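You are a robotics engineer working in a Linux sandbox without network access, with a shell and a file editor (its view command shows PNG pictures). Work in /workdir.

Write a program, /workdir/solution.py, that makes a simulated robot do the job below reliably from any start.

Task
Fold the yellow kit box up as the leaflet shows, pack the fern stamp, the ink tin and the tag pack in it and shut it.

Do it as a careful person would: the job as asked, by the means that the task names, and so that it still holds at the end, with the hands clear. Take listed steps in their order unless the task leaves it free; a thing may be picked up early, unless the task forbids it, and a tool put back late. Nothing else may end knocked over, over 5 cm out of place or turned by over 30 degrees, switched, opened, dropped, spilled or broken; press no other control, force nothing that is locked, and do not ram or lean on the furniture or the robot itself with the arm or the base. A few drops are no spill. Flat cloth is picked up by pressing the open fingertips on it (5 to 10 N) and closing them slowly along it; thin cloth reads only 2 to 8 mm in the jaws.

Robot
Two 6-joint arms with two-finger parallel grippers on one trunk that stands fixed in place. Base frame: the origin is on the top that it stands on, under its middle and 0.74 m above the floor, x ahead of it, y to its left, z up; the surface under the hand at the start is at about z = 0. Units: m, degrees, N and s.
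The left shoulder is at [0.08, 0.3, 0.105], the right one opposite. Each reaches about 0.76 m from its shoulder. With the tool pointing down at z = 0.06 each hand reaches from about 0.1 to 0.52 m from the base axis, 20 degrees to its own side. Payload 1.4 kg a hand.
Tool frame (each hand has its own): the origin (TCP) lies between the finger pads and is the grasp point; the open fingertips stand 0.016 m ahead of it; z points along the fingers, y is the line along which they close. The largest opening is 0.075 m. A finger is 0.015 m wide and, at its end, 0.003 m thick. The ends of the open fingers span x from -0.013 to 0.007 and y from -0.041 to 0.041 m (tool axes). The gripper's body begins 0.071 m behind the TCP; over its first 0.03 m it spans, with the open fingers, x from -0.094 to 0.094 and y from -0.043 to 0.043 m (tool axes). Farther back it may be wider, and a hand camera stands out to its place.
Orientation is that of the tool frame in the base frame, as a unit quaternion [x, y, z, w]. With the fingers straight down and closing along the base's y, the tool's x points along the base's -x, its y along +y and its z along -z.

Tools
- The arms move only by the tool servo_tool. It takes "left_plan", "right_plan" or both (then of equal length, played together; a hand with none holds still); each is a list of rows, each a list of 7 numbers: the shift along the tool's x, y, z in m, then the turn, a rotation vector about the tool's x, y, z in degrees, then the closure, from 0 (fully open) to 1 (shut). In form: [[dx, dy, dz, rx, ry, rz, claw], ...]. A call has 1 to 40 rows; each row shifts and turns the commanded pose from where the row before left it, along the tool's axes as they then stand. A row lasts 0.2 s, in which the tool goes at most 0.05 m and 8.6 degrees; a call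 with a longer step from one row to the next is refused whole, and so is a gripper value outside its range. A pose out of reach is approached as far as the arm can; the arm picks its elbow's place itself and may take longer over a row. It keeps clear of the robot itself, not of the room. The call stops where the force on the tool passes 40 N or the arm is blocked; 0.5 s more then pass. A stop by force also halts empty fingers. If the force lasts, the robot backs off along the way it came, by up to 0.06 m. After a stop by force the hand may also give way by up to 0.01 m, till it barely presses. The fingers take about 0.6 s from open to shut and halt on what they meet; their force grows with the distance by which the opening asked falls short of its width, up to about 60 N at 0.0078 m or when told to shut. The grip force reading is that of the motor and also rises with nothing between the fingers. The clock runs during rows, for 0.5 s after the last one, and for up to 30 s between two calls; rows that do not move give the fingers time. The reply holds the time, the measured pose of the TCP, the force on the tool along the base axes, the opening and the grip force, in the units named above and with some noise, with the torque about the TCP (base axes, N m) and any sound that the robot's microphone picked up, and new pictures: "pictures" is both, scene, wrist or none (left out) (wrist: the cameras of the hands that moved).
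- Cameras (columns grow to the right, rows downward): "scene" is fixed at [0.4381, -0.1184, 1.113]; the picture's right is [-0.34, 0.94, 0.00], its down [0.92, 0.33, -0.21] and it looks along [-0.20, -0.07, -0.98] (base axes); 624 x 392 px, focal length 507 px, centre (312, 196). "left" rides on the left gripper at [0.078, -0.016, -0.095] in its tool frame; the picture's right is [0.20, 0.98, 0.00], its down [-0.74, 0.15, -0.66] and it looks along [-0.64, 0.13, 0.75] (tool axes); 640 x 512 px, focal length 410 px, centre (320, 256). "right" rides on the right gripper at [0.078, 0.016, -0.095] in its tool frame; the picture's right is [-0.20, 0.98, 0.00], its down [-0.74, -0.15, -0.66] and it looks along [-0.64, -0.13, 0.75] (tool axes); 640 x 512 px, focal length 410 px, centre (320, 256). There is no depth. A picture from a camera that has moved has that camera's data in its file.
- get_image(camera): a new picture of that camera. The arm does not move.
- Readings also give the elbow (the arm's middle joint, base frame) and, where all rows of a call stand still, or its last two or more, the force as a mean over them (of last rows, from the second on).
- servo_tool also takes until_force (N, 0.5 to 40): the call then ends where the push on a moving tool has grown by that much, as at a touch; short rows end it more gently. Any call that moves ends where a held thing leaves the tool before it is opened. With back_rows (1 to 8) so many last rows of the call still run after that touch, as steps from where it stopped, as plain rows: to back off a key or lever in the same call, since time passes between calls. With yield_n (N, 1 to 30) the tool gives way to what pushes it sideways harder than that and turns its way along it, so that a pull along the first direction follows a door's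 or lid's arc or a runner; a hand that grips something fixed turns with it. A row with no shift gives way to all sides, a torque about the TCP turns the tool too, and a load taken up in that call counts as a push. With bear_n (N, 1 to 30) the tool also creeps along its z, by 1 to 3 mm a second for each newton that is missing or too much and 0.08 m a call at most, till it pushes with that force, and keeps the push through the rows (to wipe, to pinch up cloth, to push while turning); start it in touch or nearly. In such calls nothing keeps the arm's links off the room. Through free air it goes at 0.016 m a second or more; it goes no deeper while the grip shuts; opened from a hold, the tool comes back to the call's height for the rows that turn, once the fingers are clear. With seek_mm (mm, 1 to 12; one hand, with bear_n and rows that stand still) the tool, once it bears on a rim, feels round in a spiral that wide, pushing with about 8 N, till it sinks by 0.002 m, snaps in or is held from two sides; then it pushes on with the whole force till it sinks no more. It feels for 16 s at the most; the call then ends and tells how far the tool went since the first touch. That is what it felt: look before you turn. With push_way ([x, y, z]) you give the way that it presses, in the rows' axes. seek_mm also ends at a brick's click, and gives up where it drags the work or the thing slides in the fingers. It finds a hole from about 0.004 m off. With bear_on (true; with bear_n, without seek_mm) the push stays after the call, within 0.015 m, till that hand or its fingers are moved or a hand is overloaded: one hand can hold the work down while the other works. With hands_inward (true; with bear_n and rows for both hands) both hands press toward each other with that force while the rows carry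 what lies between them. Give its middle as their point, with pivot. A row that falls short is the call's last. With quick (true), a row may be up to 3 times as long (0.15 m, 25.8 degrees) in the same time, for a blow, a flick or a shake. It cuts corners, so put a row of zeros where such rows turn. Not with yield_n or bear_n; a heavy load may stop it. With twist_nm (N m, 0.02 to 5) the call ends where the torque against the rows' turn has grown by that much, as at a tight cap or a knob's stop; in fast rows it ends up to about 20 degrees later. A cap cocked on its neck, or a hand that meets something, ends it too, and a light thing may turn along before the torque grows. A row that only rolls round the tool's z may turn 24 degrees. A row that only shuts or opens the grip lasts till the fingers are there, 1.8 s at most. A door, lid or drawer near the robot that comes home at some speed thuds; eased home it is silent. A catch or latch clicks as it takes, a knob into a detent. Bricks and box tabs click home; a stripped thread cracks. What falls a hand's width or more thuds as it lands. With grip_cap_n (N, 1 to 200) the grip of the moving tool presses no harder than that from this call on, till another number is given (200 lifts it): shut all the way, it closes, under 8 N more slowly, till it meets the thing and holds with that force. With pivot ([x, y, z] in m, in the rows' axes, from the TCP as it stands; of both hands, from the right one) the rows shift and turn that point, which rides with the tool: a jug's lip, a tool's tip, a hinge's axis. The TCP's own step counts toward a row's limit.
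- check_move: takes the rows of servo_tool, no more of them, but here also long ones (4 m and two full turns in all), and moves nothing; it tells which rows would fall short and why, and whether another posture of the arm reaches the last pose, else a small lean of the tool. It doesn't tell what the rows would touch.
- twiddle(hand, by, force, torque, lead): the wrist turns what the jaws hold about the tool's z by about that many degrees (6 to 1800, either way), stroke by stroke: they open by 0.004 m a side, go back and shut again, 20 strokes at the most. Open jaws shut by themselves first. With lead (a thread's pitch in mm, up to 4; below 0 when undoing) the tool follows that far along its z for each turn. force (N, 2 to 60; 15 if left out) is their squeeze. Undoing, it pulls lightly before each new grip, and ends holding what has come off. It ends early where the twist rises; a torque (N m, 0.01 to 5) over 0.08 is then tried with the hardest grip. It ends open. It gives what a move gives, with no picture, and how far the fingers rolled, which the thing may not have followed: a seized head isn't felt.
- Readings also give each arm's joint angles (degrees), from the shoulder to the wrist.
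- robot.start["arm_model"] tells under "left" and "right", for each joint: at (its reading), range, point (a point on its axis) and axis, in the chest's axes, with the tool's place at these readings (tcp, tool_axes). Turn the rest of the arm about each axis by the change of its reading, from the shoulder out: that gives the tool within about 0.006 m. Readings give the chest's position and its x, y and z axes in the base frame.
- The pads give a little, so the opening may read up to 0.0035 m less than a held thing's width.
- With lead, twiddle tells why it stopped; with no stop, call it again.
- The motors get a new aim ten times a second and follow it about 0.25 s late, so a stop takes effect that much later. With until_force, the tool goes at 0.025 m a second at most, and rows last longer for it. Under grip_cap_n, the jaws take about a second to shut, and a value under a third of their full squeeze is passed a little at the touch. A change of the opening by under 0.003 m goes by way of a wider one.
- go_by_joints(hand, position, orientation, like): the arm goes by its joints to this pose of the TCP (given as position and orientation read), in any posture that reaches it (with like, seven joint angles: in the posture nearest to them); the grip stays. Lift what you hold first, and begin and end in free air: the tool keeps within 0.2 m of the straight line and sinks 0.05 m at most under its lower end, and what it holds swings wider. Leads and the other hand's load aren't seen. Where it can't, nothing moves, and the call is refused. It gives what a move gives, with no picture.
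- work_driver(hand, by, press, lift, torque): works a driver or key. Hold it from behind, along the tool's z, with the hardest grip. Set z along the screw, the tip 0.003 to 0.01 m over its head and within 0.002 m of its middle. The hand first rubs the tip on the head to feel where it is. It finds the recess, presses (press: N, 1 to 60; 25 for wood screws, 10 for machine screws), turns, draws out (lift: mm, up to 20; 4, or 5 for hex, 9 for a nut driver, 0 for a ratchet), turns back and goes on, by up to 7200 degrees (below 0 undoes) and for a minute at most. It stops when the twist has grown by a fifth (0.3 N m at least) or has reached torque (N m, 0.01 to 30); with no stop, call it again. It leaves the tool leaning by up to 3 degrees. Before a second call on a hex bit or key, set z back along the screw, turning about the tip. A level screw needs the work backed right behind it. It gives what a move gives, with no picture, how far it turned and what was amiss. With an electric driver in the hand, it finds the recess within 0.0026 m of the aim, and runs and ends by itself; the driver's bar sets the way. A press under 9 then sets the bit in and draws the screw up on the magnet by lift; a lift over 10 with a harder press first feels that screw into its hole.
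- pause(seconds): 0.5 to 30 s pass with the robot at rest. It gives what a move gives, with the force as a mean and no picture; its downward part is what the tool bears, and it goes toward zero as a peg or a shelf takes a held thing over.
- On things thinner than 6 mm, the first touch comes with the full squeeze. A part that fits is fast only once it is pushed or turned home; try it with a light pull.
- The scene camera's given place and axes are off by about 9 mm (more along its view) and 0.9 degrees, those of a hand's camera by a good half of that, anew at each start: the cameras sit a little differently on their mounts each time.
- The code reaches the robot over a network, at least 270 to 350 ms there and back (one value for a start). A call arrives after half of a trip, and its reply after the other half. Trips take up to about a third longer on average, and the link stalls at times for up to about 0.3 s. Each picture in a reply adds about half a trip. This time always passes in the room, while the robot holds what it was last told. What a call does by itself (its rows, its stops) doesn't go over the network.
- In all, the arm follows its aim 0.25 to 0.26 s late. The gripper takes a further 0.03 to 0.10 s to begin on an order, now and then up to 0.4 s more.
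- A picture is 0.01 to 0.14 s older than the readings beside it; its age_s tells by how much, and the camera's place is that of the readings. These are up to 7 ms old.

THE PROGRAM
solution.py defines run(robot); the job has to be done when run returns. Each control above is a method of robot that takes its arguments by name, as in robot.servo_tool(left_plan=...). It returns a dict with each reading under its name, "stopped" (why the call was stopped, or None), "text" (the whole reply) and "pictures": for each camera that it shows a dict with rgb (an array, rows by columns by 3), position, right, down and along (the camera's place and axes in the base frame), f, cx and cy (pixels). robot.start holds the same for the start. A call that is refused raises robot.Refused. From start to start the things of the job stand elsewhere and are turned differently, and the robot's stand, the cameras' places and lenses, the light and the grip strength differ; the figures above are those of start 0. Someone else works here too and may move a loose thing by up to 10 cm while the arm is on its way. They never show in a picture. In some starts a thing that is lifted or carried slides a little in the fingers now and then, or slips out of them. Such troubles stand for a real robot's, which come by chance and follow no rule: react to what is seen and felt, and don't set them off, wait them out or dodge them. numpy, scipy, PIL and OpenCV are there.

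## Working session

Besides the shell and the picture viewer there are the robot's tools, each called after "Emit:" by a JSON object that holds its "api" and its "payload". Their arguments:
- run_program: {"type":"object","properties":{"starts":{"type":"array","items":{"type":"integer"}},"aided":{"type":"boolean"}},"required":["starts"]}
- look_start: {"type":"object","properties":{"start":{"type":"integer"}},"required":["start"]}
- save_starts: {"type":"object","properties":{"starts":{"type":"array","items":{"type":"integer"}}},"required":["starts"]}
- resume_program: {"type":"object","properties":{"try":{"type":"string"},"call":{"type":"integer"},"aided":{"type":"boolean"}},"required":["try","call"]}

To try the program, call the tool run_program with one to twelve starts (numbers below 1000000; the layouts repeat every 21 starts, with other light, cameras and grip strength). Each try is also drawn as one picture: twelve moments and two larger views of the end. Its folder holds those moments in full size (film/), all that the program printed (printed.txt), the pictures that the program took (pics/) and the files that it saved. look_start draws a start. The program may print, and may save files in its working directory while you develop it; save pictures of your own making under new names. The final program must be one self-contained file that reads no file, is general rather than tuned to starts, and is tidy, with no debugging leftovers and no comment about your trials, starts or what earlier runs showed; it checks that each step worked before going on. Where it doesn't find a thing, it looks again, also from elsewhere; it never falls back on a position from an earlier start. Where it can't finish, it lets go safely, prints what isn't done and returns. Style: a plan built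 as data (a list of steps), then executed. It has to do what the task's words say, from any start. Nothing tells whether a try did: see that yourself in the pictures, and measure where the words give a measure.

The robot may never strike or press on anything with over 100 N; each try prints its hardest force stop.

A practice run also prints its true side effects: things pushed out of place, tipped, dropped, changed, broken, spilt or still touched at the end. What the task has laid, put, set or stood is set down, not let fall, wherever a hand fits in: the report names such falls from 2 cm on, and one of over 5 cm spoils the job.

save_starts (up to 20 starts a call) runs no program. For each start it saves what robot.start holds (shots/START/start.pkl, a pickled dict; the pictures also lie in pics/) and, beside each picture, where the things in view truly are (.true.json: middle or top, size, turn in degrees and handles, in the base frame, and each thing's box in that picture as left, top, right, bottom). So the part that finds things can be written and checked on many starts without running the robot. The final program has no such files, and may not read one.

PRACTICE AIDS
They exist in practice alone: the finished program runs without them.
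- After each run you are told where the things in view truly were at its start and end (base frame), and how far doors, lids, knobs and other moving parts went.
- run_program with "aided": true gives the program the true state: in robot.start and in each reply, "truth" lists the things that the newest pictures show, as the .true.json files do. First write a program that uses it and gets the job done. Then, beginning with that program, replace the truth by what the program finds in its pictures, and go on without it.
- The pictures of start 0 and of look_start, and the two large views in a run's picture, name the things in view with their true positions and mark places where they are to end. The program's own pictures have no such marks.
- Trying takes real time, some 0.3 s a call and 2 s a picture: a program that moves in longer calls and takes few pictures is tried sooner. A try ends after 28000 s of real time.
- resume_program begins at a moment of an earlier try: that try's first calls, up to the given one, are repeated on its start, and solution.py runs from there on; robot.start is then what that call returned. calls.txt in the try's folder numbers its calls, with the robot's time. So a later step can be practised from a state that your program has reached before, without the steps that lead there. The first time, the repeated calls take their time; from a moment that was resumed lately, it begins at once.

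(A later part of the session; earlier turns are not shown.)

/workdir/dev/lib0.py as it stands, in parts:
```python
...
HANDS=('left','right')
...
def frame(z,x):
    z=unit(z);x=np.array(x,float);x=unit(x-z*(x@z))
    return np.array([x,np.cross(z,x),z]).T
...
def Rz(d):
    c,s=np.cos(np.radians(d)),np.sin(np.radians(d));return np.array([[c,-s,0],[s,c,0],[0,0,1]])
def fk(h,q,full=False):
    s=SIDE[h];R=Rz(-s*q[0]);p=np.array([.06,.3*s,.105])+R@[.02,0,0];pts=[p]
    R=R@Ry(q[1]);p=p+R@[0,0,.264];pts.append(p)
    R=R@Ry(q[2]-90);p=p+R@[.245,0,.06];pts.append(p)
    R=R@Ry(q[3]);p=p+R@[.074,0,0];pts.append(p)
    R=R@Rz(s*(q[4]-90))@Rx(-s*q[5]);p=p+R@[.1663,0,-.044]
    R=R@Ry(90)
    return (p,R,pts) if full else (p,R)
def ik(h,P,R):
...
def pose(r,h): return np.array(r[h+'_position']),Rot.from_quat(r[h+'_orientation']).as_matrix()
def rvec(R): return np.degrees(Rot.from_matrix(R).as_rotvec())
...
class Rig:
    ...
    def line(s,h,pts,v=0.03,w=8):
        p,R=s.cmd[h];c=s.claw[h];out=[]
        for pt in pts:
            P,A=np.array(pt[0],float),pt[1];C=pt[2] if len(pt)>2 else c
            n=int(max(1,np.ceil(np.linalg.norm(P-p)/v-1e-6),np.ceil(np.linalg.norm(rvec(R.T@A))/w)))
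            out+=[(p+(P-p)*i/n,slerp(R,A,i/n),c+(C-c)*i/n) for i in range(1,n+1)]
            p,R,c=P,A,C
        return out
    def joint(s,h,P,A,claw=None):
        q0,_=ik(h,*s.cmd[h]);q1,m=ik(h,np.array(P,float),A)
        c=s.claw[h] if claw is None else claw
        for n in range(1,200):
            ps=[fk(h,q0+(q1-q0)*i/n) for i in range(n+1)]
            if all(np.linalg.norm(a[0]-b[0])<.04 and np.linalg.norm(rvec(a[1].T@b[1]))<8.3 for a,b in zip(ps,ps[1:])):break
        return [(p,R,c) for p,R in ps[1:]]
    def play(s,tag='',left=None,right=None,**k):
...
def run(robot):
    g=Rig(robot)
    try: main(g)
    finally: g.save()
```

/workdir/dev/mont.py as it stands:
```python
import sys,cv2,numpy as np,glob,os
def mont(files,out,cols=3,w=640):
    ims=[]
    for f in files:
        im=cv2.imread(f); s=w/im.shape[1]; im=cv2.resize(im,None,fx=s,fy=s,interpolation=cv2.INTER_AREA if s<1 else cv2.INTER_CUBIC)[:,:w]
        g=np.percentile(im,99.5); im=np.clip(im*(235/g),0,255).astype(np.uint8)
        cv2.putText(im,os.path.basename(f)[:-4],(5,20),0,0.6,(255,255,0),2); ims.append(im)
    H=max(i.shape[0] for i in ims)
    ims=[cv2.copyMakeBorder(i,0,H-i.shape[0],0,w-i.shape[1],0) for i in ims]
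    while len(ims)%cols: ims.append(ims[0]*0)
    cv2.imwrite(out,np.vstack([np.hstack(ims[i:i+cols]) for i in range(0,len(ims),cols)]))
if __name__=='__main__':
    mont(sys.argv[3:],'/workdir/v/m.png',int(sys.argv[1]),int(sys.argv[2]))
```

View /workdir/v/m.png

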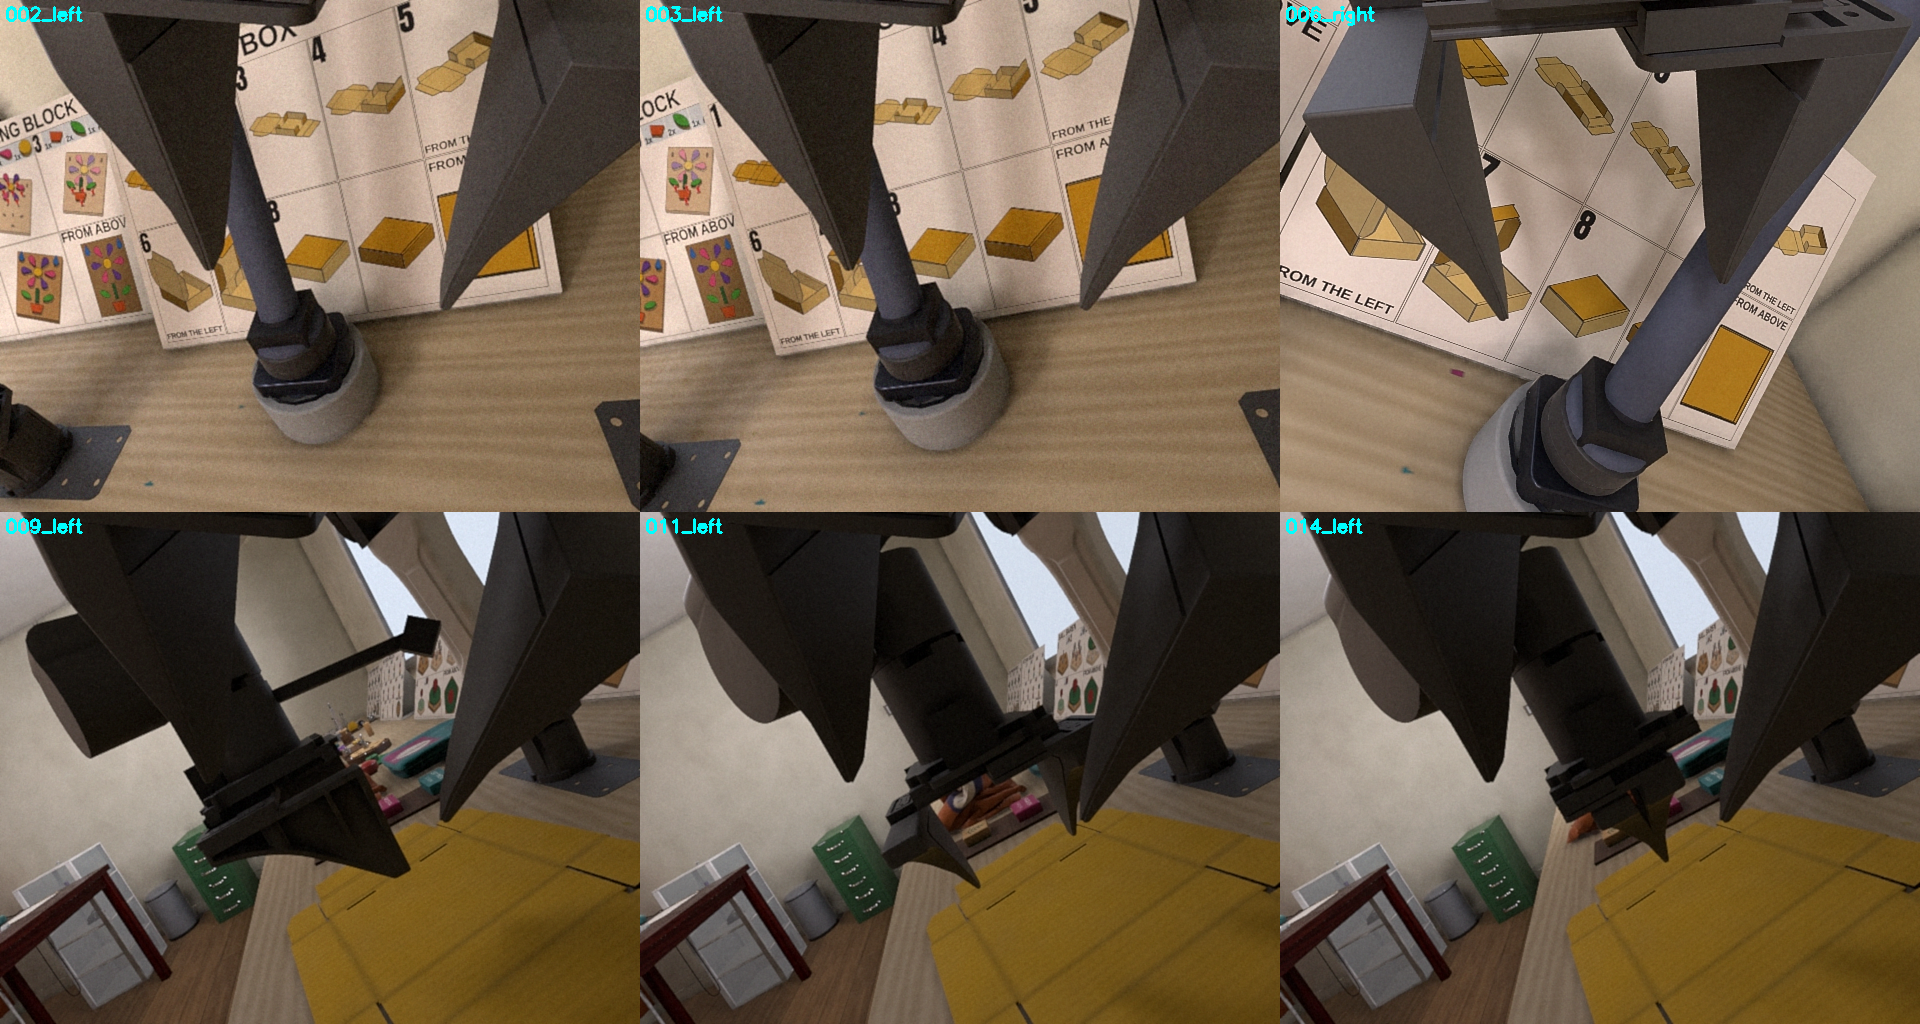

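```bash
cd /workdir/dev; cat > t.py <<'EOF'
from lib0 import *
L=pickle.load(open('../runs/004_start6/log.pkl','rb'))
outs=[]
for e in L:
    r=e['r']
    if e['n']>=7 and 'left' in r['pictures']:
        c=r['pictures']['left'];p,R=pose(r,'right')
        s=0.0004
        u,v=np.meshgrid(np.arange(-.12,.12,s),np.arange(-.2,.04,s))
        if e['n']==7: Q=np.stack([u,0*u+.0375,v],-1)
        else: Q=np.stack([0*u,u,v],-1)
        W=Q@R.T+p-c['position']
        d=W@c['along'];mx=c['cx']+c['f']*(W@c['right'])/d;my=c['cy']+c['f']*(W@c['down'])/d
        im=cv2.remap(c['rgb'][:,:,::-1],mx.astype('f4'),my.astype('f4'),cv2.INTER_CUBIC)
        im=(255*(im/255.)**.5).astype('u1')
        for k in range(0,600,25):
            im[k,::3]=(255,255,0) if k!=500 else (0,0,255);im[::3,k]=(255,255,0) if k!=300 else (0,0,255)
        outs.append(im[:600,:600])
cv2.imwrite('../v/m.png',np.hstack(outs))
EOF
python3 t.py
```

```text
(no output)
```

View /workdir/v/m.png

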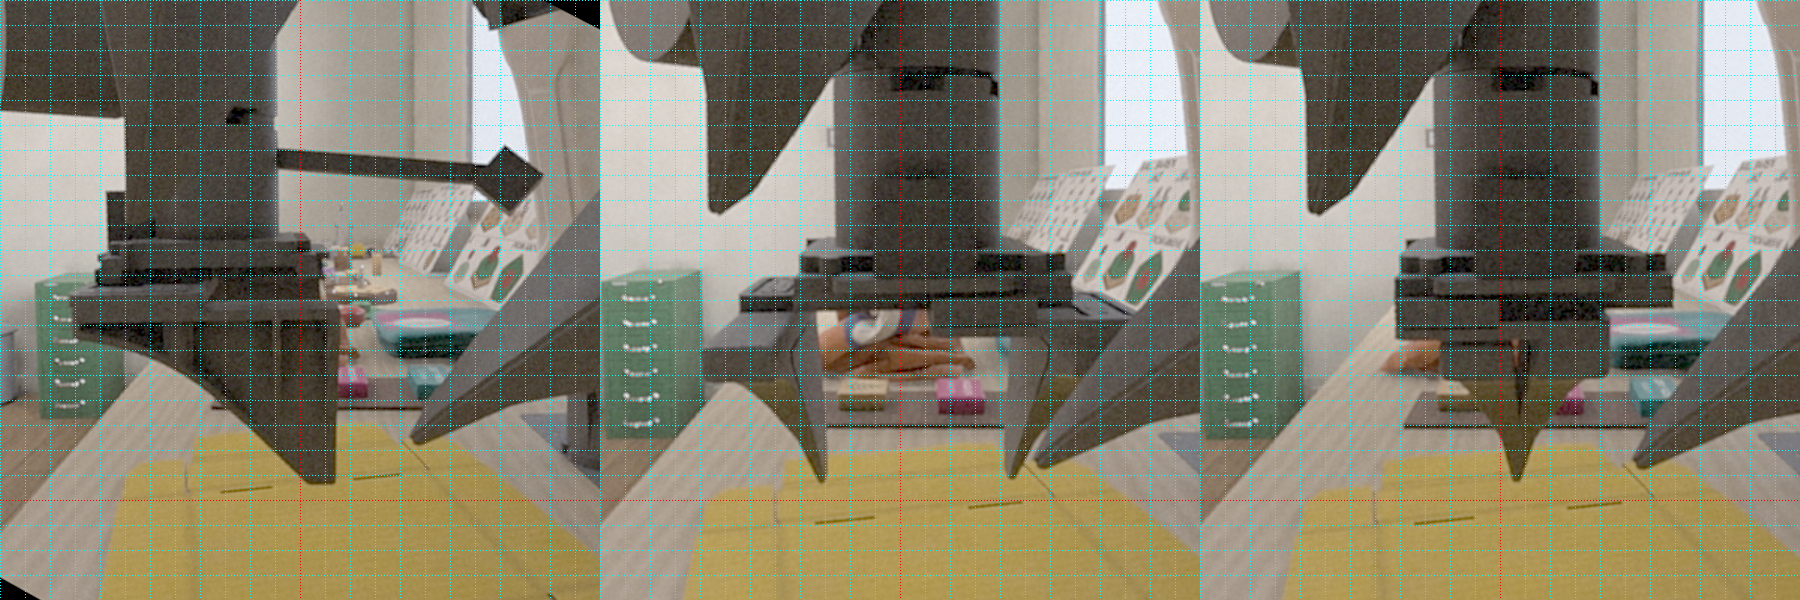

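```bash
cd /workdir/dev; cat > e2.py <<'EOF'
def boxpose(r):
    t=[t for t in r['truth'] if t['name']=='yellow kit box'][0]
    return np.array([*t['centre'][:2],0]),Rz(t['yaw'])
def main(g):
    o,B=boxpose(g.r)
    def T(p,R,claw,f=0):
        R=B@R
        return (o+B@np.array(p)/1000-R@[0,f*.0375*(1-claw),.016],R,claw)
    RL=frame([0,-.4,-1],Y)
    RR=frame([0,1,-1],-X)
    g.play('up',right=g.joint('right',[.25,-.55,.16],frame([.1,-.1,-1],-X)),left=g.joint('left',[.38,.28,.2],frame([.3,0,-1],-X)))
    g.play('over',right=g.joint('right',*T([0,-195,60],RR,0,-1)),left=g.joint('left',*T([0,40,120],RL,1)))
    g.play('down',right=g.line('right',[T([0,-195,20],RR,0,-1)]),left=g.line('left',[T([0,40,25],RL,1)]),pictures='wrist')
    for z in (15,10,5,0,-5,-10):
        g.play('down',right=g.line('right',[T([0,-195,z],RR,0,-1)],.003),left=g.line('left',[T([0,40,z-2],RL,1)],.003))
    g.play('down',right=g.line('right',[T([0,-195,-6],RR,0,-1)],.003),pictures='wrist')
    for y in (-185,-175,-165,-155):
        g.play('in',right=g.line('right',[T([0,y,-6],RR,0,-1)],.003),pictures='wrist')
    for y,z in ((-150,5),(-140,15),(-130,25)):
        g.play('in',right=g.line('right',[T([0,y,z],RR,0,-1)],.003),pictures='wrist')
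EOF
cat lib0.py e2.py > ../solution.py
```

```text
(no output)
```

Emit:
{"api": "run_program", "payload": {"starts": [6], "aided": true}}

```text
start 6: the program crashed; ended at 1 s after 1 calls; force stops 0; side effects: none; picture: runs/005_start6/film.png
truly, at the start (base frame, m): yellow kit box middle [0.281, -0.19, 0.002], turned 10.0 degrees; fern stamp middle [0.337, -0.471, 0.015], turned 87.0 degrees; yellow kit box inside top [0.28, -0.188, 0.003], turned 10.0 degrees; ink tin middle [0.249, -0.465, 0.015], turned 87.0 degrees; tag pack middle [0.161, -0.46, 0.015], turned 87.0 degrees; folded teal t-shirt middle [0.075, -0.675, 0.031], turned 91.0 degrees; orange t-shirt middle [0.325, -0.644, 0.032], its own corners (two of the hem, then the upper outer ends) [[0.293, -0.622, 0.001], [0.293, -0.642, 0.003], [0.341, -0.734, 0.001], [0.261, -0.582, 0.006]], the middle of its top edge [0.436, -0.61, 0.004], 21% lying open; folded teal t-shirt middle [0.065, -0.679, 0.01], turned 89.0 degrees; yellow t-shirt middle [0.3, 0.184, 0.032], its own corners (two of the hem, then the upper outer ends) [[0.332, 0.162, 0.001], [0.332, 0.182, 0.003], [0.284, 0.274, 0.001], [0.364, 0.122, 0.006]], the middle of its top edge [0.189, 0.15, 0.004], 21% lying open; goods board middle [0.249, -0.465, 0.003], turned 87.0 degrees; baren knob middle [0.205, -0.83, 0.017], turned -90.0 degrees; yellow kit box lid flap middle [0.23, 0.093, 0.003], turned to 0.0 degrees (shut 90.0, open 0.0); yellow kit box right lid wing middle [0.344, 0.024, 0.002], turned to -0.0 degrees (shut 90.0, open 0.0); baren cover middle [0.175, -0.935, 0.011], turned 90.0 degrees; yellow kit box inner wall middle [0.308, -0.342, 0.002], turned to 0.0 degrees (shut 90.0, open 0.0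); yellow kit box left front ear middle [0.19, -0.31, 0.002], turned to -0.0 degrees (shut 90.0, open 0.0)
truly, at the end (base frame, m): yellow kit box middle [0.281, -0.19, 0.002], turned 10.0 degrees; fern stamp middle [0.337, -0.471, 0.015], turned 87.0 degrees; yellow kit box inside top [0.28, -0.188, 0.003], turned 10.0 degrees; ink tin middle [0.249, -0.465, 0.015], turned 87.0 degrees; tag pack middle [0.161, -0.46, 0.015], turned 87.0 degrees; orange t-shirt middle [0.325, -0.644, 0.032], its own corners (two of the hem, then the upper outer ends) [[0.293, -0.622, 0.001], [0.293, -0.642, 0.003], [0.341, -0.734, 0.001], [0.261, -0.582, 0.006]], the middle of its top edge [0.436, -0.61, 0.004], 21% lying open; goods board middle [0.249, -0.465, 0.003], turned 87.0 degrees; yellow t-shirt middle [0.3, 0.184, 0.032], its own corners (two of the hem, then the upper outer ends) [[0.332, 0.162, 0.001], [0.332, 0.182, 0.003], [0.284, 0.274, 0.001], [0.364, 0.122, 0.006]], the middle of its top edge [0.189, 0.15, 0.004], 21% lying open; folded teal t-shirt middle [0.075, -0.675, 0.031], turned 91.0 degrees; yellow kit box inner wall middle [0.308, -0.342, 0.002], turned to 0.0 degrees (shut 90.0, open 0.0); yellow kit box wall top middle [0.303, -0.316, 0.002], turned to 0.0 degrees (shut 90.0, open 0.0); yellow kit box left front ear middle [0.19, -0.31, 0.002], turned to -0.0 degrees (shut 90.0, open 0.0); yellow kit box front wall middle [0.299, -0.289, 0.002], turned to -0.0 degrees (shut 90.0, open 0.0); yellow kit box lid flap middle [0.23, 0.093, 0.003], turned to 0.0 degrees (shut 90.0, open 0.0); baren knob middle [0.205, -0.83, 0.017], turned -90.0 degrees; yellow kit box right lid wing middle [0.344, 0.024, 0.002], turned to -0.0 degrees (shut 90.0, open 0.0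)
truly, parts that move: yellow kit box lid flap turns from 90 (shut) to 0 (open) degrees: 0 at the start, 0 to 0 on the way, 0 at the end; yellow kit box right lid wing turns from 90 (shut) to 0 (open) degrees: -0 at the start, -0 to -0 on the way, -0 at the end; yellow kit box inner wall turns from 90 (shut) to 0 (open) degrees: 0 at the start, 0 to 0 on the way, 0 at the end; yellow kit box left front ear turns from 90 (shut) to 0 (open) degrees: -0 at the start, -0 to -0 on the way, -0 at the end; yellow kit box wall top turns from 90 (shut) to 0 (open) degrees: 0 at the start, 0 to 0 on the way, 0 at the end; yellow kit box front wall turns from 90 (shut) to 0 (open) degrees: -0 at the start, -0 to -0 on the way, -0 at the end
#1 up t=1.3 | l [380.1 282.1 198. ] e[ 0.1  2.1 -2. ] r[-0.3  0.5 -0.2] F[0.1, 0.8, -0.8] w75.1 | r [ 249.5 -551.3  157.9] e[-0.5 -1.3 -2.1] r[0.1 0.4 0.2] F[0.0, -1.2, 0.6] w75.1  
       box [0.281, -0.19, 0.002] 10.0 tilt0 FW=0 IW=0 LFE=0 LF=0 WT=0 
Traceback (most recent call last):
  File "solution.py", line 113, in run
    try: main(g)
         ~~~~^^^
  File "solution.py", line 126, in main
    g.play('over',right=g.joint('right',*T([0,-195,60],RR,0,-1)),left=g.joint('left',*T([0,40,120],RL,1)))
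    ~~~~~~^^^^^^^^^^^^^^^^^^^^^^^^^^^^^^^^^^^^^^^^^^^^^^^^^^^^^^^^^^^^^^^^^^^^^^^^^^^^^^^^^^^^^^^^^^^^^^^^
  File "solution.py", line 71, in play
    if w[1]<0: raise RuntimeError(f'{tag} {h} out of reach {w}')
               ^^^^^^^^^^^^^^^^^^^^^^^^^^^^^^^^^^^^^^^^^^^^^^^^^
RuntimeError: over right out of reach (array([-29.012,  30.598,  85.569,  96.022,  56.672, -48.884]), np.float64(-8.02245363455053))
```

```bash
cd /workdir/dev; cat > mock.py <<'EOF'
import sys,pickle,json,numpy as np,runpy,io,contextlib,os
from scipy.spatial.transform import Rotation as Rot
class Mock:
    class Refused(Exception):pass
    def __init__(s,start,st=None):
        s.start=st or pickle.load(open(f'/workdir/shots/{start}/start.pkl','rb'))
        if not st:s.start['truth']=json.load(open(f'/workdir/shots/{start}/pics/000_scene.true.json'))['things']
        s.r={k:v for k,v in s.start.items() if k!='arm_model'};s.calls=0;s.r['stopped']=None
    def servo_tool(s,**k):
        r=dict(s.r);s.calls+=1
        for h in('left','right'):
            if h+'_plan' in k:
                p=np.array(r[h+'_position']);R=Rot.from_quat(r[h+'_orientation'])
                assert len(k[h+'_plan'])<=40
                for row in k[h+'_plan']:
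                    assert np.linalg.norm(row[:3])<=.05 and np.linalg.norm(row[3:6])<=8.6,row
                    p=p+R.apply(row[:3]);R=R*Rot.from_rotvec(np.radians(row[3:6]))
                r[h+'_position']=list(p);r[h+'_orientation']=list(R.as_quat());r[h+'_width']=.075*(1-row[6]);n=len(k[h+'_plan'])
        r['t']=round(r['t']+.2*n+.8,1);s.r=r;return r
    def get_image(s,camera):return dict(pictures={camera:None},stopped=None)
    def pause(s,seconds):return s.r
if __name__=='__main__':
    os.chdir('/tmp')
    if len(sys.argv)>2:
        L=pickle.load(open(f'/workdir/runs/{sys.argv[1]}/log.pkl','rb'));m=Mock(0,[e for e in L if e['n']==int(sys.argv[2])][0]['r'])
    else:m=Mock(int(sys.argv[1]))
    with contextlib.redirect_stdout(io.StringIO()): runpy.run_path('/workdir/solution.py')['run'](m)
    print('mock ok',m.calls,m.r['t'])
EOF
sed -i 's/RR=frame(\[0,1,-1\],-X)/RR=frame([0,.85,-1],-X)/; s/T(\[0,-195,60\]/T([0,-195,35]/' e2.py; cat lib0.py e2.py > ../solution.py; python3 mock.py 6 2>&1 | tail -1
```

```text
mock ok 17 27.2
```

Emit:
{"api": "run_program", "payload": {"starts": [6], "aided": true}}

```text
start 6: the program ran to its end; ended at 29 s after 17 calls; force stops 0; side effects: kit box is still touched; picture: runs/006_start6/film.png
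truly, at the start (base frame, m): yellow kit box middle [0.281, -0.19, 0.002], turned 10.0 degrees; fern stamp middle [0.337, -0.471, 0.015], turned 87.0 degrees; yellow kit box inside top [0.28, -0.188, 0.003], turned 10.0 degrees; ink tin middle [0.249, -0.465, 0.015], turned 87.0 degrees; tag pack middle [0.161, -0.46, 0.015], turned 87.0 degrees; folded teal t-shirt middle [0.075, -0.675, 0.031], turned 91.0 degrees; orange t-shirt middle [0.325, -0.644, 0.032], its own corners (two of the hem, then the upper outer ends) [[0.293, -0.622, 0.001], [0.293, -0.642, 0.003], [0.341, -0.734, 0.001], [0.261, -0.582, 0.006]], the middle of its top edge [0.436, -0.61, 0.004], 21% lying open; folded teal t-shirt middle [0.065, -0.679, 0.01], turned 89.0 degrees; yellow t-shirt middle [0.3, 0.184, 0.032], its own corners (two of the hem, then the upper outer ends) [[0.332, 0.162, 0.001], [0.332, 0.182, 0.003], [0.284, 0.274, 0.001], [0.364, 0.122, 0.006]], the middle of its top edge [0.189, 0.15, 0.004], 21% lying open; goods board middle [0.249, -0.465, 0.003], turned 87.0 degrees; baren knob middle [0.205, -0.83, 0.017], turned -90.0 degrees; yellow kit box lid flap middle [0.23, 0.093, 0.003], turned to 0.0 degrees (shut 90.0, open 0.0); yellow kit box right lid wing middle [0.344, 0.024, 0.002], turned to -0.0 degrees (shut 90.0, open 0.0); baren cover middle [0.175, -0.935, 0.011], turned 90.0 degrees; yellow kit box inner wall middle [0.308, -0.342, 0.002], turned to 0.0 degrees (shut 90.0, open 0.0); yellow kit box left front ear middle [0.19, -0.31, 0.002], turned to -0.0 degrees (shut 90.0, open 0.0)
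truly, at the end (base frame, m): yellow kit box middle [0.281, -0.189, 0.002], turned 10.0 degrees; yellow kit box inside top [0.281, -0.188, 0.003], turned 10.0 degrees; ink tin middle [0.249, -0.465, 0.015], turned 87.0 degrees; tag pack middle [0.161, -0.46, 0.015], turned 87.0 degrees; yellow kit box back wall middle [0.263, -0.09, 0.002], turned to 0.1 degrees (shut 90.0, open 0.0); yellow kit box wall top middle [0.304, -0.315, 0.002], turned to -0.0 degrees (shut 90.0, open 0.0); yellow kit box front wall middle [0.299, -0.288, 0.002], turned to -0.0 degrees (shut 90.0, open 0.0); yellow kit box inner wall middle [0.309, -0.342, 0.002], turned to 0.0 degrees (shut 90.0, open 0.0); yellow kit box right back ear middle [0.372, -0.071, 0.002], turned to 0.0 degrees (shut 90.0, open 0.0); yellow kit box right side middle [0.39, -0.169, 0.002], turned to 0.0 degrees (shut 90.0, open 0.0); yellow kit box left front ear middle [0.191, -0.31, 0.002], turned to -0.0 degrees (shut 90.0, open 0.0); yellow kit box right front ear middle [0.408, -0.27, 0.002], turned to -0.0 degrees (shut 90.0, open 0.0); yellow kit box left back ear middle [0.154, -0.11, 0.002], turned to 0.0 degrees (shut 90.0, open 0.0); yellow kit box left side middle [0.172, -0.209, 0.002], turned to 0.0 degrees (shut 90.0, open 0.0); yellow kit box lid middle [0.246, 0.004, 0.002], turned to 0.4 degrees (shut 90.0, open 0.0); yellow kit box right lid wing middle [0.344, 0.025, 0.002], turned to -0.0 degrees (shut 90.0, open 0.0)
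truly, parts that move: yellow kit box lid flap turns from 90 (shut) to 0 (open) degrees: 0 at the start, 0 to 0 on the way, 0 at the end; yellow kit box right lid wing turns from 90 (shut) to 0 (open) degrees: -0 at the start, -0 to -0 on the way, -0 at the end; yellow kit box inner wall turns from 90 (shut) to 0 (open) degrees: 0 at the start, 0 to 0 on the way, 0 at the end; yellow kit box left front ear turns from 90 (shut) to 0 (open) degrees: -0 at the start, -0 to -0 on the way, -0 at the end; yellow kit box wall top turns from 90 (shut) to 0 (open) degrees: 0 at the start, 0 to 0 on the way, -0 at the end; yellow kit box front wall turns from 90 (shut) to 0 (open) degrees: -0 at the start, -0 to -0 on the way, -0 at the end; yellow kit box back wall turns from 90 (shut) to 0 (open) degrees: 0.1 at the start, 0.1 to 0.1 on the way, 0.1 at the end; yellow kit box right front ear turns from 90 (shut) to 0 (open) degrees: -0 at the start, -0 to -0 on the way, -0 at the end
.6] F[-0.7, 1.7, -1.0] w0.0 | r [ 313.2 -367.8   71.2] e[ 1.5 -3.7 -0.3] r[-0.9 -0.9 -0. ] F[-1.3, -0.5, -0.2] w75.1  
       box [0.281, -0.19, 0.002] 10.0 tilt0 BW=0 FW=0 IW=0 LBE=0 LFE=0 LS=0 RBE=0 RFE=0 RS=0 WT=0 
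#3 down t=6.6 | l [ 271.5 -144.9   35.7] e[-1.5 -0.1 -4.2] r[ 0.4 -0.   0.4] F[0.8, -2.0, 0.1] w0.0 | r [ 311.6 -365.9   57.4] e[-0.1 -1.8  0.9] r[-0.6 -0.6  0.1] F[-0.7, -0.6, 0.7] w75.1  
#4 down t=8.5 | l [ 272.  -145.    27.6] e[-1.  -0.2 -0.3] r[ 0.4 -0.1  0.4] F[-0.1, -0.9, 0.9] w0.0 | r [ 311.3 -365.8   54.6] e[-0.4 -1.7  3.1] r[-0.6 -0.6  0.1] F[-0.6, -0.4, 0.5] w75.1  
#5 down t=9.7 | l [ 272.1 -144.9   27.4] e[-0.9 -0.1  4.5] r[ 0.2 -0.1  0.4] F[0.1, -0.5, 4.0] w0.0 | r [ 312.3 -365.6   48.8] e[ 0.6 -1.5  2.3] r[-0.6 -0.5  0.2] F[0.5, -1.0, 0.7] w75.1  
#6 down t=10.9 | l [ 271.8 -145.    27.1] e[-1.2 -0.2  9.2] r[-0.  -0.2  0.4] F[-0.3, 0.0, 5.5] w0.0 | r [ 312.  -365.5   43.9] e[ 0.3 -1.4  2.4] r[-0.6 -0.6  0.2] F[-0.2, 0.6, 0.2] w75.1  
#7 down t=12.1 | l [ 271.8 -144.8   26.5] e[-1.2 -0.  13.6] r[-0.3 -0.3  0.5] F[-0.6, 1.0, 6.4] w0.0 | r [ 311.5 -365.8   39.4] e[-0.2 -1.7  2.9] r[-0.6 -0.6  0.1] F[0.3, -1.9, 1.6] w75.1  
#8 down t=13.3 | l [ 271.5 -144.9   26.3] e[-1.5 -0.1 18.4] r[-0.4 -0.4  0.3] F[-0.7, 0.3, 8.7] w0.0 | r [ 311.6 -365.6   39.2] e[-0.1 -1.5  7.7] r[-0.6 -0.6  0.1] F[-0.4, -2.2, 3.1] w74.8  
#9 down t=14.6 | l [ 271.4 -144.9   26. ] e[-1.6 -0.1 23.1] r[-0.8 -0.5  0.4] F[0.4, 0.6, 10.6] w0.0 | r [ 311.7 -365.6   38.9] e[ 0.  -1.5 12.4] r[-0.7 -0.4  0. ] F[1.5, -2.2, 6.8] w74.8  
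#10 down t=15.8 | r [ 311.7 -365.7   39.1] e[ 0.  -1.6  8.6] r[-0.7 -0.4  0. ] F[0.5, -0.7, 5.1] w74.8  
#11 in t=17.6 | r [ 311.7 -364.3   38.8] e[  1.7 -10.    8.3] r[-1.6 -0.8 -0.5] F[2.2, -6.3, 8.4] w74.8  
#12 in t=19.3 | r [ 311.  -362.5   37.9] e[  2.8 -18.1   7.4] r[-3.4 -1.4 -0. ] F[1.4, -6.8, 9.1] w75.1  
#13 in t=21.1 | r [ 310.5 -360.4   37. ] e[  4.  -25.8   6.5] r[-5.4 -2.   0.6] F[1.5, -8.5, 8.2] w75.1  
#14 in t=22.8 | r [ 310.8 -355.2   36.3] e[  6.  -30.5   5.8] r[-6.7 -2.8  0.6] F[1.5, -10.2, 10.1] w75.1  
#15 in t=24.8 | r [ 311.3 -339.6   38. ] e[  7.4 -19.8  -3.5] r[-4.6 -2.8  0.9] F[1.3, -6.1, 3.0] w75.1  
#16 in t=26.8 | r [ 315.7 -336.9   37.4] e[ 13.6 -27.  -14.1] r[-5.9 -4.5  1.2] F[2.1, -7.2, -0.3] w75.1  
       box [0.281, -0.189, 0.002] 10.0 tilt0 BW=0 FW=0 IW=0 LBE=0 LFE=0 LS=0 L=0 RBE=0 RFE=0 RS=0 WT=0 
#17 in t=28.8 | r [ 300.1 -303.    58.1] e[-0.3 -2.9 -3.4] r[-0.6 -0.1  0.2] F[0.7, -0.3, 0.3] w75.1
```

```bash
cd /workdir/runs/006_start6/pics; ls *.png | tr '\n' ' '; python3 /workdir/dev/mont.py 3 480 $(ls *right.png | tail -8) $(ls *left.png | tail -1)
```

```text
000_left.png 000_right.png 000_scene.png 003_left.png 003_right.png 012_right.png 013_right.png 015_right.png 016_right.png 017_right.png 019_right.png 020_right.png 021_right.png 
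```

View /workdir/v/m.png

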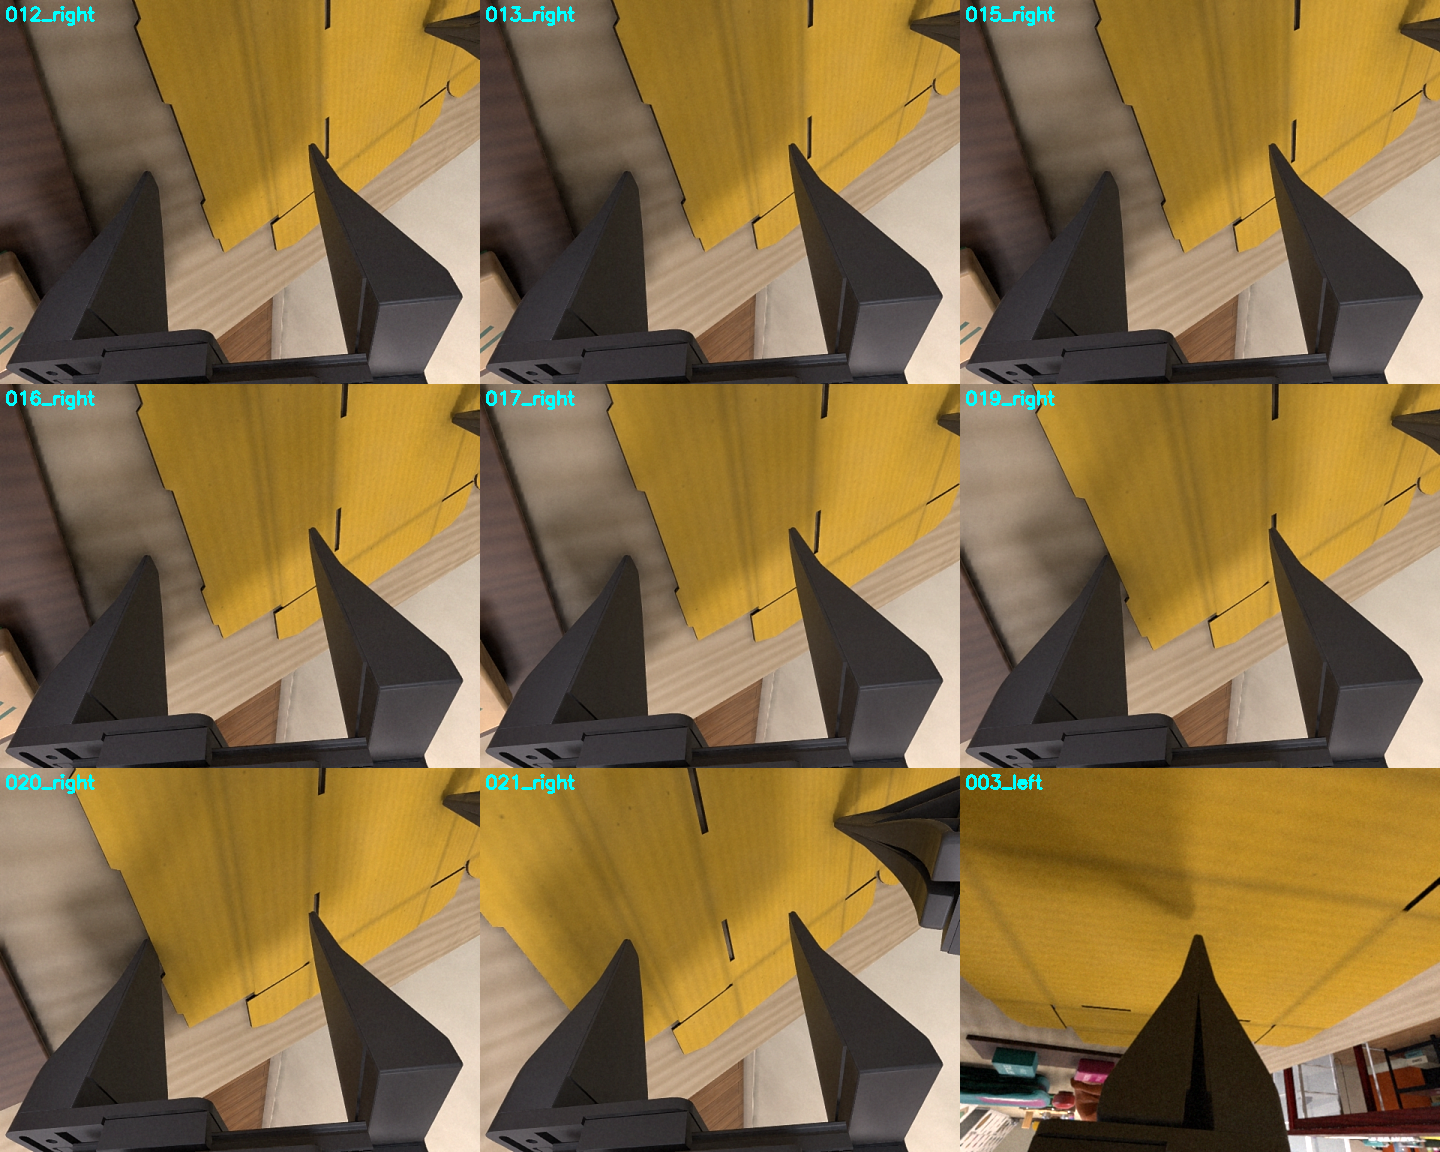

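```bash
cd /workdir/dev; cat >> lib0.py <<'EOF'
def jac(h,q,pt):
    p0,R0=fk(h,q);J=np.zeros((6,6))
    for i in range(6):
        d=np.array(q,float);d[i]+=.01;p,R=fk(h,d)
        J[:3,i]=(p+R@pt-p0-R0@pt)/np.radians(.01);J[3:,i]=rvec(R@R0.T)/.01
    return J
EOF
cat > t.py <<'EOF'
from lib0 import *
L=pickle.load(open('../runs/006_start6/log.pkl','rb'))
np.set_printoptions(precision=2)
for e in L[2:]:
  for h in HANDS:
    if h=='left' and e['n']>9:continue
    r=e['r'];q=np.array(r[h+'_joint angles'])[[0,1,3,4,5,6]];qc=ik(h,*e['cmd'][h])[0]
    tau=jac(h,q,np.zeros(3)).T@np.r_[r[h+'_contact_force'],r[h+'_wrist_torque']]
    print(e['n'],h[0],q-qc,tau)
EOF
python3 t.py
```

```text
3 l [ 0.27  0.4   0.18 -0.17  0.37  0.57] [ 0.03 -0.21 -0.62 -0.54  0.    0.01]
3 r [-0.11 -0.52  0.17 -0.35  0.47 -0.02] [-0.2  -0.13  0.04  0.17  0.09  0.  ]
4 l [ 0.17  0.14 -0.16  0.23  0.37  0.47] [ 0.23 -0.45 -0.44 -0.19 -0.08  0.02]
4 r [-0.11 -0.8  -0.04  0.04  0.47 -0.02] [-0.13 -0.14  0.01  0.1   0.13 -0.  ]
5 l [ 0.17 -0.25 -0.49  0.74  0.37  0.47] [ 0.06 -1.9  -1.29 -0.27 -0.04  0.  ]
5 r [-0.01 -0.7  -0.04 -0.06  0.37 -0.02] [-0.21 -0.19 -0.3  -0.06  0.06 -0.01]
6 l [ 0.17 -0.75 -0.89  1.35  0.37  0.47] [ 0.13 -2.56 -1.57 -0.2  -0.09  0.02]
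6 r [-0.01 -0.72 -0.01 -0.07  0.37 -0.02] [ 0.15 -0.01  0.12  0.12 -0.04  0.03]
7 l [ 0.17 -1.18 -0.95  1.74  0.27  0.47] [ 0.02 -2.85 -1.51  0.05 -0.02  0.04]
7 r [-0.11 -0.85  0.04  0.01  0.37 -0.02] [-0.42 -0.46 -0.51 -0.03  0.2  -0.04]
8 l [ 0.17 -1.63 -1.38  2.32  0.37  0.47] [ 0.25 -3.95 -2.32 -0.17 -0.08  0.02]
8 r [-0.01 -1.2  -0.48  0.99  0.37 -0.02] [-0.55 -0.84 -0.57  0.21  0.3   0.01]
9 l [ 0.17 -2.19 -1.49  2.78  0.37  0.47] [-0.3  -4.88 -2.98 -0.35  0.11 -0.04]
9 r [-0.01 -1.67 -0.89  1.86  0.37  0.18] [-0.42 -1.87 -1.49  0.32 -0.01  0.09]
10 r [-0.11 -1.29 -0.59  1.08  0.37  0.18] [-0.07 -1.35 -0.85  0.41 -0.04  0.07]
11 r [-1.12 -1.02 -1.48  1.21  1.16 -0.18] [-1.4  -2.46 -2.49 -0.06  0.43 -0.02]
12 r [-1.58 -1.27 -2.09  0.73  2.86 -0.41] [-1.58 -2.61 -2.49  0.05  0.64 -0.02]
13 r [-1.98 -1.56 -2.42  0.25  4.77 -0.72] [-2.05 -2.5  -2.73 -0.34  1.03 -0.08]
14 r [-2.23 -1.88 -2.56 -0.32  5.87 -0.79] [-2.45 -3.01 -3.23 -0.34  1.28 -0.15]
15 r [-1.27 -0.58 -1.17 -2.07  3.67 -0.9 ] [-1.5  -1.02 -1.55 -0.5   0.82 -0.1 ]
16 r [-1.69  0.29 -0.92 -4.75  4.67 -1.58] [-1.83 -0.36 -1.51 -1.12  1.   -0.24]
17 r [-0.26  0.18  0.3  -0.57  0.56 -0.34] [-0.06 -0.13 -0.29 -0.14 -0.01 -0.02]
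```

```bash
cd /workdir/dev; cat >> lib0.py <<'EOF'
def boxpose(r):
    t=[t for t in r['truth'] if t['name']=='yellow kit box'][0]
    return np.array([*t['centre'][:2],0]),Rz(t['yaw'])
def touch(g,h,T,z0=14,step=4):
    "T(z)->pose; returns commanded z of contact"
    z=z0;g.play('near',**{h:g.line(h,[T(z)],.01)})
    z-=24;r=g.play('touch',**{h:g.line(h,[T(z)],.004)})
    return z+(r[h+'_position'][2]-g.cmd[h][0][2])*1000+.3
EOF
sed -i 's/^    finally: g.save()/    finally:\n        g.save();print((" "*99+"\\n")*25)/' lib0.py
cat > e2.py <<'EOF'
def main(g):
    o,B=boxpose(g.r)
    def T(p,R,claw,f=0):
        R=B@R
        return (o+B@np.array(p)/1000-R@[0,f*.0375*(1-claw),.016],R,claw)
    RL=frame([0,-.4,-1],Y)
    RR=frame([0,.3,-1],-X)
    g.play('up',right=g.joint('right',[.25,-.55,.16],frame([.1,-.1,-1],-X)),left=g.joint('left',[.38,.28,.2],frame([.3,0,-1],-X)))
    g.play('over',right=g.joint('right',*T([0,-190,45],RR,0,-1)),left=g.joint('left',*T([0,40,120],RL,1)))
    zl=touch(g,'left',lambda z:T([0,40,z],RL,1),20)
    g.play('hold',left=g.line('left',[T([0,40,zl-20],RL,1)]))
    z0=touch(g,'right',lambda z:T([0,-190,z],RR,0,-1));print(zl,z0)
    for y,z in ((-190,-3),(-175,-3),(-160,-3),(-160,3),(-160,9),(-158,15),(-152,25),(-145,35),(-190,25)):
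        g.play('in',right=g.line('right',[T([0,y,z0+z],RR,0,-1)],.003),pictures='wrist' if z in(-3,15,35) else None)
    g.play('up',right=g.line('right',[T([0,-190,80],RR,0,-1)]))
    RR=frame([-.3,0,-1],-Y)
    g.play('over',right=g.joint('right',*T([147,-40,80],RR,0,-1)))
    z0=touch(g,'right',lambda z:T([147,-40,z],RR,0,-1));print(zl,z0)
    for x,z in ((147,-3),(132,-3),(112,-3),(112,3),(112,9),(110,15),(105,25),(100,35),(147,25)):
        g.play('in',right=g.line('right',[T([x,-40,z0+z],RR,0,-1)],.003),pictures='wrist' if z in(-3,15,35) else None)
EOF
cat lib0.py e2.py > ../solution.py; python3 mock.py 6 2>&1 | tail -1
```

```text
RuntimeError: over right out of reach (array([ 20.469,  36.322,  63.197,  96.918,  87.007, -79.963]), np.float64(-8.917685915010537))
```

Emit:
{"api": "run_program", "payload": {"starts": [6], "aided": true}}

```text
start 6: the program crashed; ended at 33 s after 17 calls; force stops 0; side effects: kit box is still touched; picture: runs/007_start6/film.png
truly, at the start (base frame, m): yellow kit box middle [0.281, -0.19, 0.002], turned 10.0 degrees; fern stamp middle [0.337, -0.471, 0.015], turned 87.0 degrees; yellow kit box inside top [0.28, -0.188, 0.003], turned 10.0 degrees; ink tin middle [0.249, -0.465, 0.015], turned 87.0 degrees; tag pack middle [0.161, -0.46, 0.015], turned 87.0 degrees; folded teal t-shirt middle [0.075, -0.675, 0.031], turned 91.0 degrees; orange t-shirt middle [0.325, -0.644, 0.032], its own corners (two of the hem, then the upper outer ends) [[0.293, -0.622, 0.001], [0.293, -0.642, 0.003], [0.341, -0.734, 0.001], [0.261, -0.582, 0.006]], the middle of its top edge [0.436, -0.61, 0.004], 21% lying open; folded teal t-shirt middle [0.065, -0.679, 0.01], turned 89.0 degrees; yellow t-shirt middle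 [0.3, 0.184, 0.032], its own corners (two of the hem, then the upper outer ends) [[0.332, 0.162, 0.001], [0.332, 0.182, 0.003], [0.284, 0.274, 0.001], [0.364, 0.122, 0.006]], the middle of its top edge [0.189, 0.15, 0.004], 21% lying open; goods board middle [0.249, -0.465, 0.003], turned 87.0 degrees; baren knob middle [0.205, -0.83, 0.017], turned -90.0 degrees; yellow kit box lid flap middle [0.23, 0.093, 0.003], turned to 0.0 degrees (shut 90.0, open 0.0); yellow kit box right lid wing middle [0.344, 0.024, 0.002], turned to -0.0 degrees (shut 90.0, open 0.0); baren cover middle [0.175, -0.935, 0.011], turned 90.0 degrees; yellow kit box inner wall middle [0.308, -0.342, 0.002], turned to 0.0 degrees (shut 90.0, open 0.0); yellow kit box left front ear middle [0.19, -0.31, 0.002], turned to -0.0 degrees (shut 90.0, open 0.0)
truly, at the end (base frame, m): yellow kit box middle [0.281, -0.19, 0.002], turned 10.0 degrees; fern stamp middle [0.337, -0.471, 0.015], turned 87.0 degrees; yellow kit box inside top [0.281, -0.188, 0.003], turned 10.0 degrees; ink tin middle [0.249, -0.465, 0.015], turned 87.0 degrees; yellow kit box back wall middle [0.263, -0.09, 0.002], turned to 0.1 degrees (shut 90.0, open 0.0); yellow kit box inner wall middle [0.308, -0.342, 0.002], turned to 0.8 degrees (shut 90.0, open 0.0); yellow kit box wall top middle [0.304, -0.316, 0.002], turned to 0.6 degrees (shut 90.0, open 0.0); yellow kit box front wall middle [0.299, -0.289, 0.002], turned to -0.0 degrees (shut 90.0, open 0.0); yellow kit box right back ear middle [0.372, -0.071, 0.002], turned to 0.0 degrees (shut 90.0, open 0.0); yellow kit box right side middle [0.39, -0.17, 0.002], turned to 0.0 degrees (shut 90.0, open 0.0); yellow kit box left back ear middle [0.154, -0.111, 0.002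], turned to 0.0 degrees (shut 90.0, open 0.0); yellow kit box left side middle [0.172, -0.209, 0.002], turned to 0.0 degrees (shut 90.0, open 0.0); yellow kit box lid middle [0.246, 0.004, 0.002], turned to 0.4 degrees (shut 90.0, open 0.0); yellow kit box left front ear middle [0.19, -0.31, 0.002], turned to -0.0 degrees (shut 90.0, open 0.0); yellow kit box right front ear middle [0.408, -0.271, 0.002], turned to -0.0 degrees (shut 90.0, open 0.0); goods board middle [0.249, -0.465, 0.003], turned 87.0 degrees
truly, parts that move: yellow kit box lid flap turns from 90 (shut) to 0 (open) degrees: 0 at the start, 0 to 0 on the way, 0 at the end; yellow kit box right lid wing turns from 90 (shut) to 0 (open) degrees: -0 at the start, -0 to -0 on the way, -0 at the end; yellow kit box inner wall turns from 90 (shut) to 0 (open) degrees: 0 at the start, 0 to 1 on the way, 0.8 at the end; yellow kit box left front ear turns from 90 (shut) to 0 (open) degrees: -0 at the start, -0 to -0 on the way, -0 at the end; yellow kit box wall top turns from 90 (shut) to 0 (open) degrees: 0 at the start, 0 to 1.4 on the way, 0.6 at the end; yellow kit box front wall turns from 90 (shut) to 0 (open) degrees: -0 at the start, -0 to 3.3 on the way, -0 at the end; yellow kit box back wall turns from 90 (shut) to 0 (open) degrees: 0.1 at the start, 0.1 to 0.1 on the way, 0.1 at the end; yellow kit box right front ear turns from 90 (shut) to 0 (open) degrees: -0 at the start, -0 to -0 on the way, -0 at the end
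                                                                                                
                                                                                                   
                                                                                                   
                                                                                                   
                                                                                                   
                                                                                                   
                                                                                                   
                                                                                                   
                                                                                                   
                                                                                                   
                                                                                                   
                                                                                                   
                                                                                                   
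                                                                                                   
                                                                                                   
                                                                                                   
                                                                                                   

Traceback (most recent call last):
  File "solution.py", line 113, in run
    try: main(g)
         ~~~~^^^
  File "solution.py", line 146, in main
    g.play('over',right=g.joint('right',*T([147,-40,80],RR,0,-1)))
    ~~~~~~^^^^^^^^^^^^^^^^^^^^^^^^^^^^^^^^^^^^^^^^^^^^^^^^^^^^^^^^
  File "solution.py", line 71, in play
    if w[1]<0: raise RuntimeError(f'{tag} {h} out of reach {w}')
               ^^^^^^^^^^^^^^^^^^^^^^^^^^^^^^^^^^^^^^^^^^^^^^^^^
RuntimeError: over right out of reach (array([ 20.469,  36.322,  63.197,  96.918,  87.007, -79.963]), np.float64(-8.917685915010537))
```

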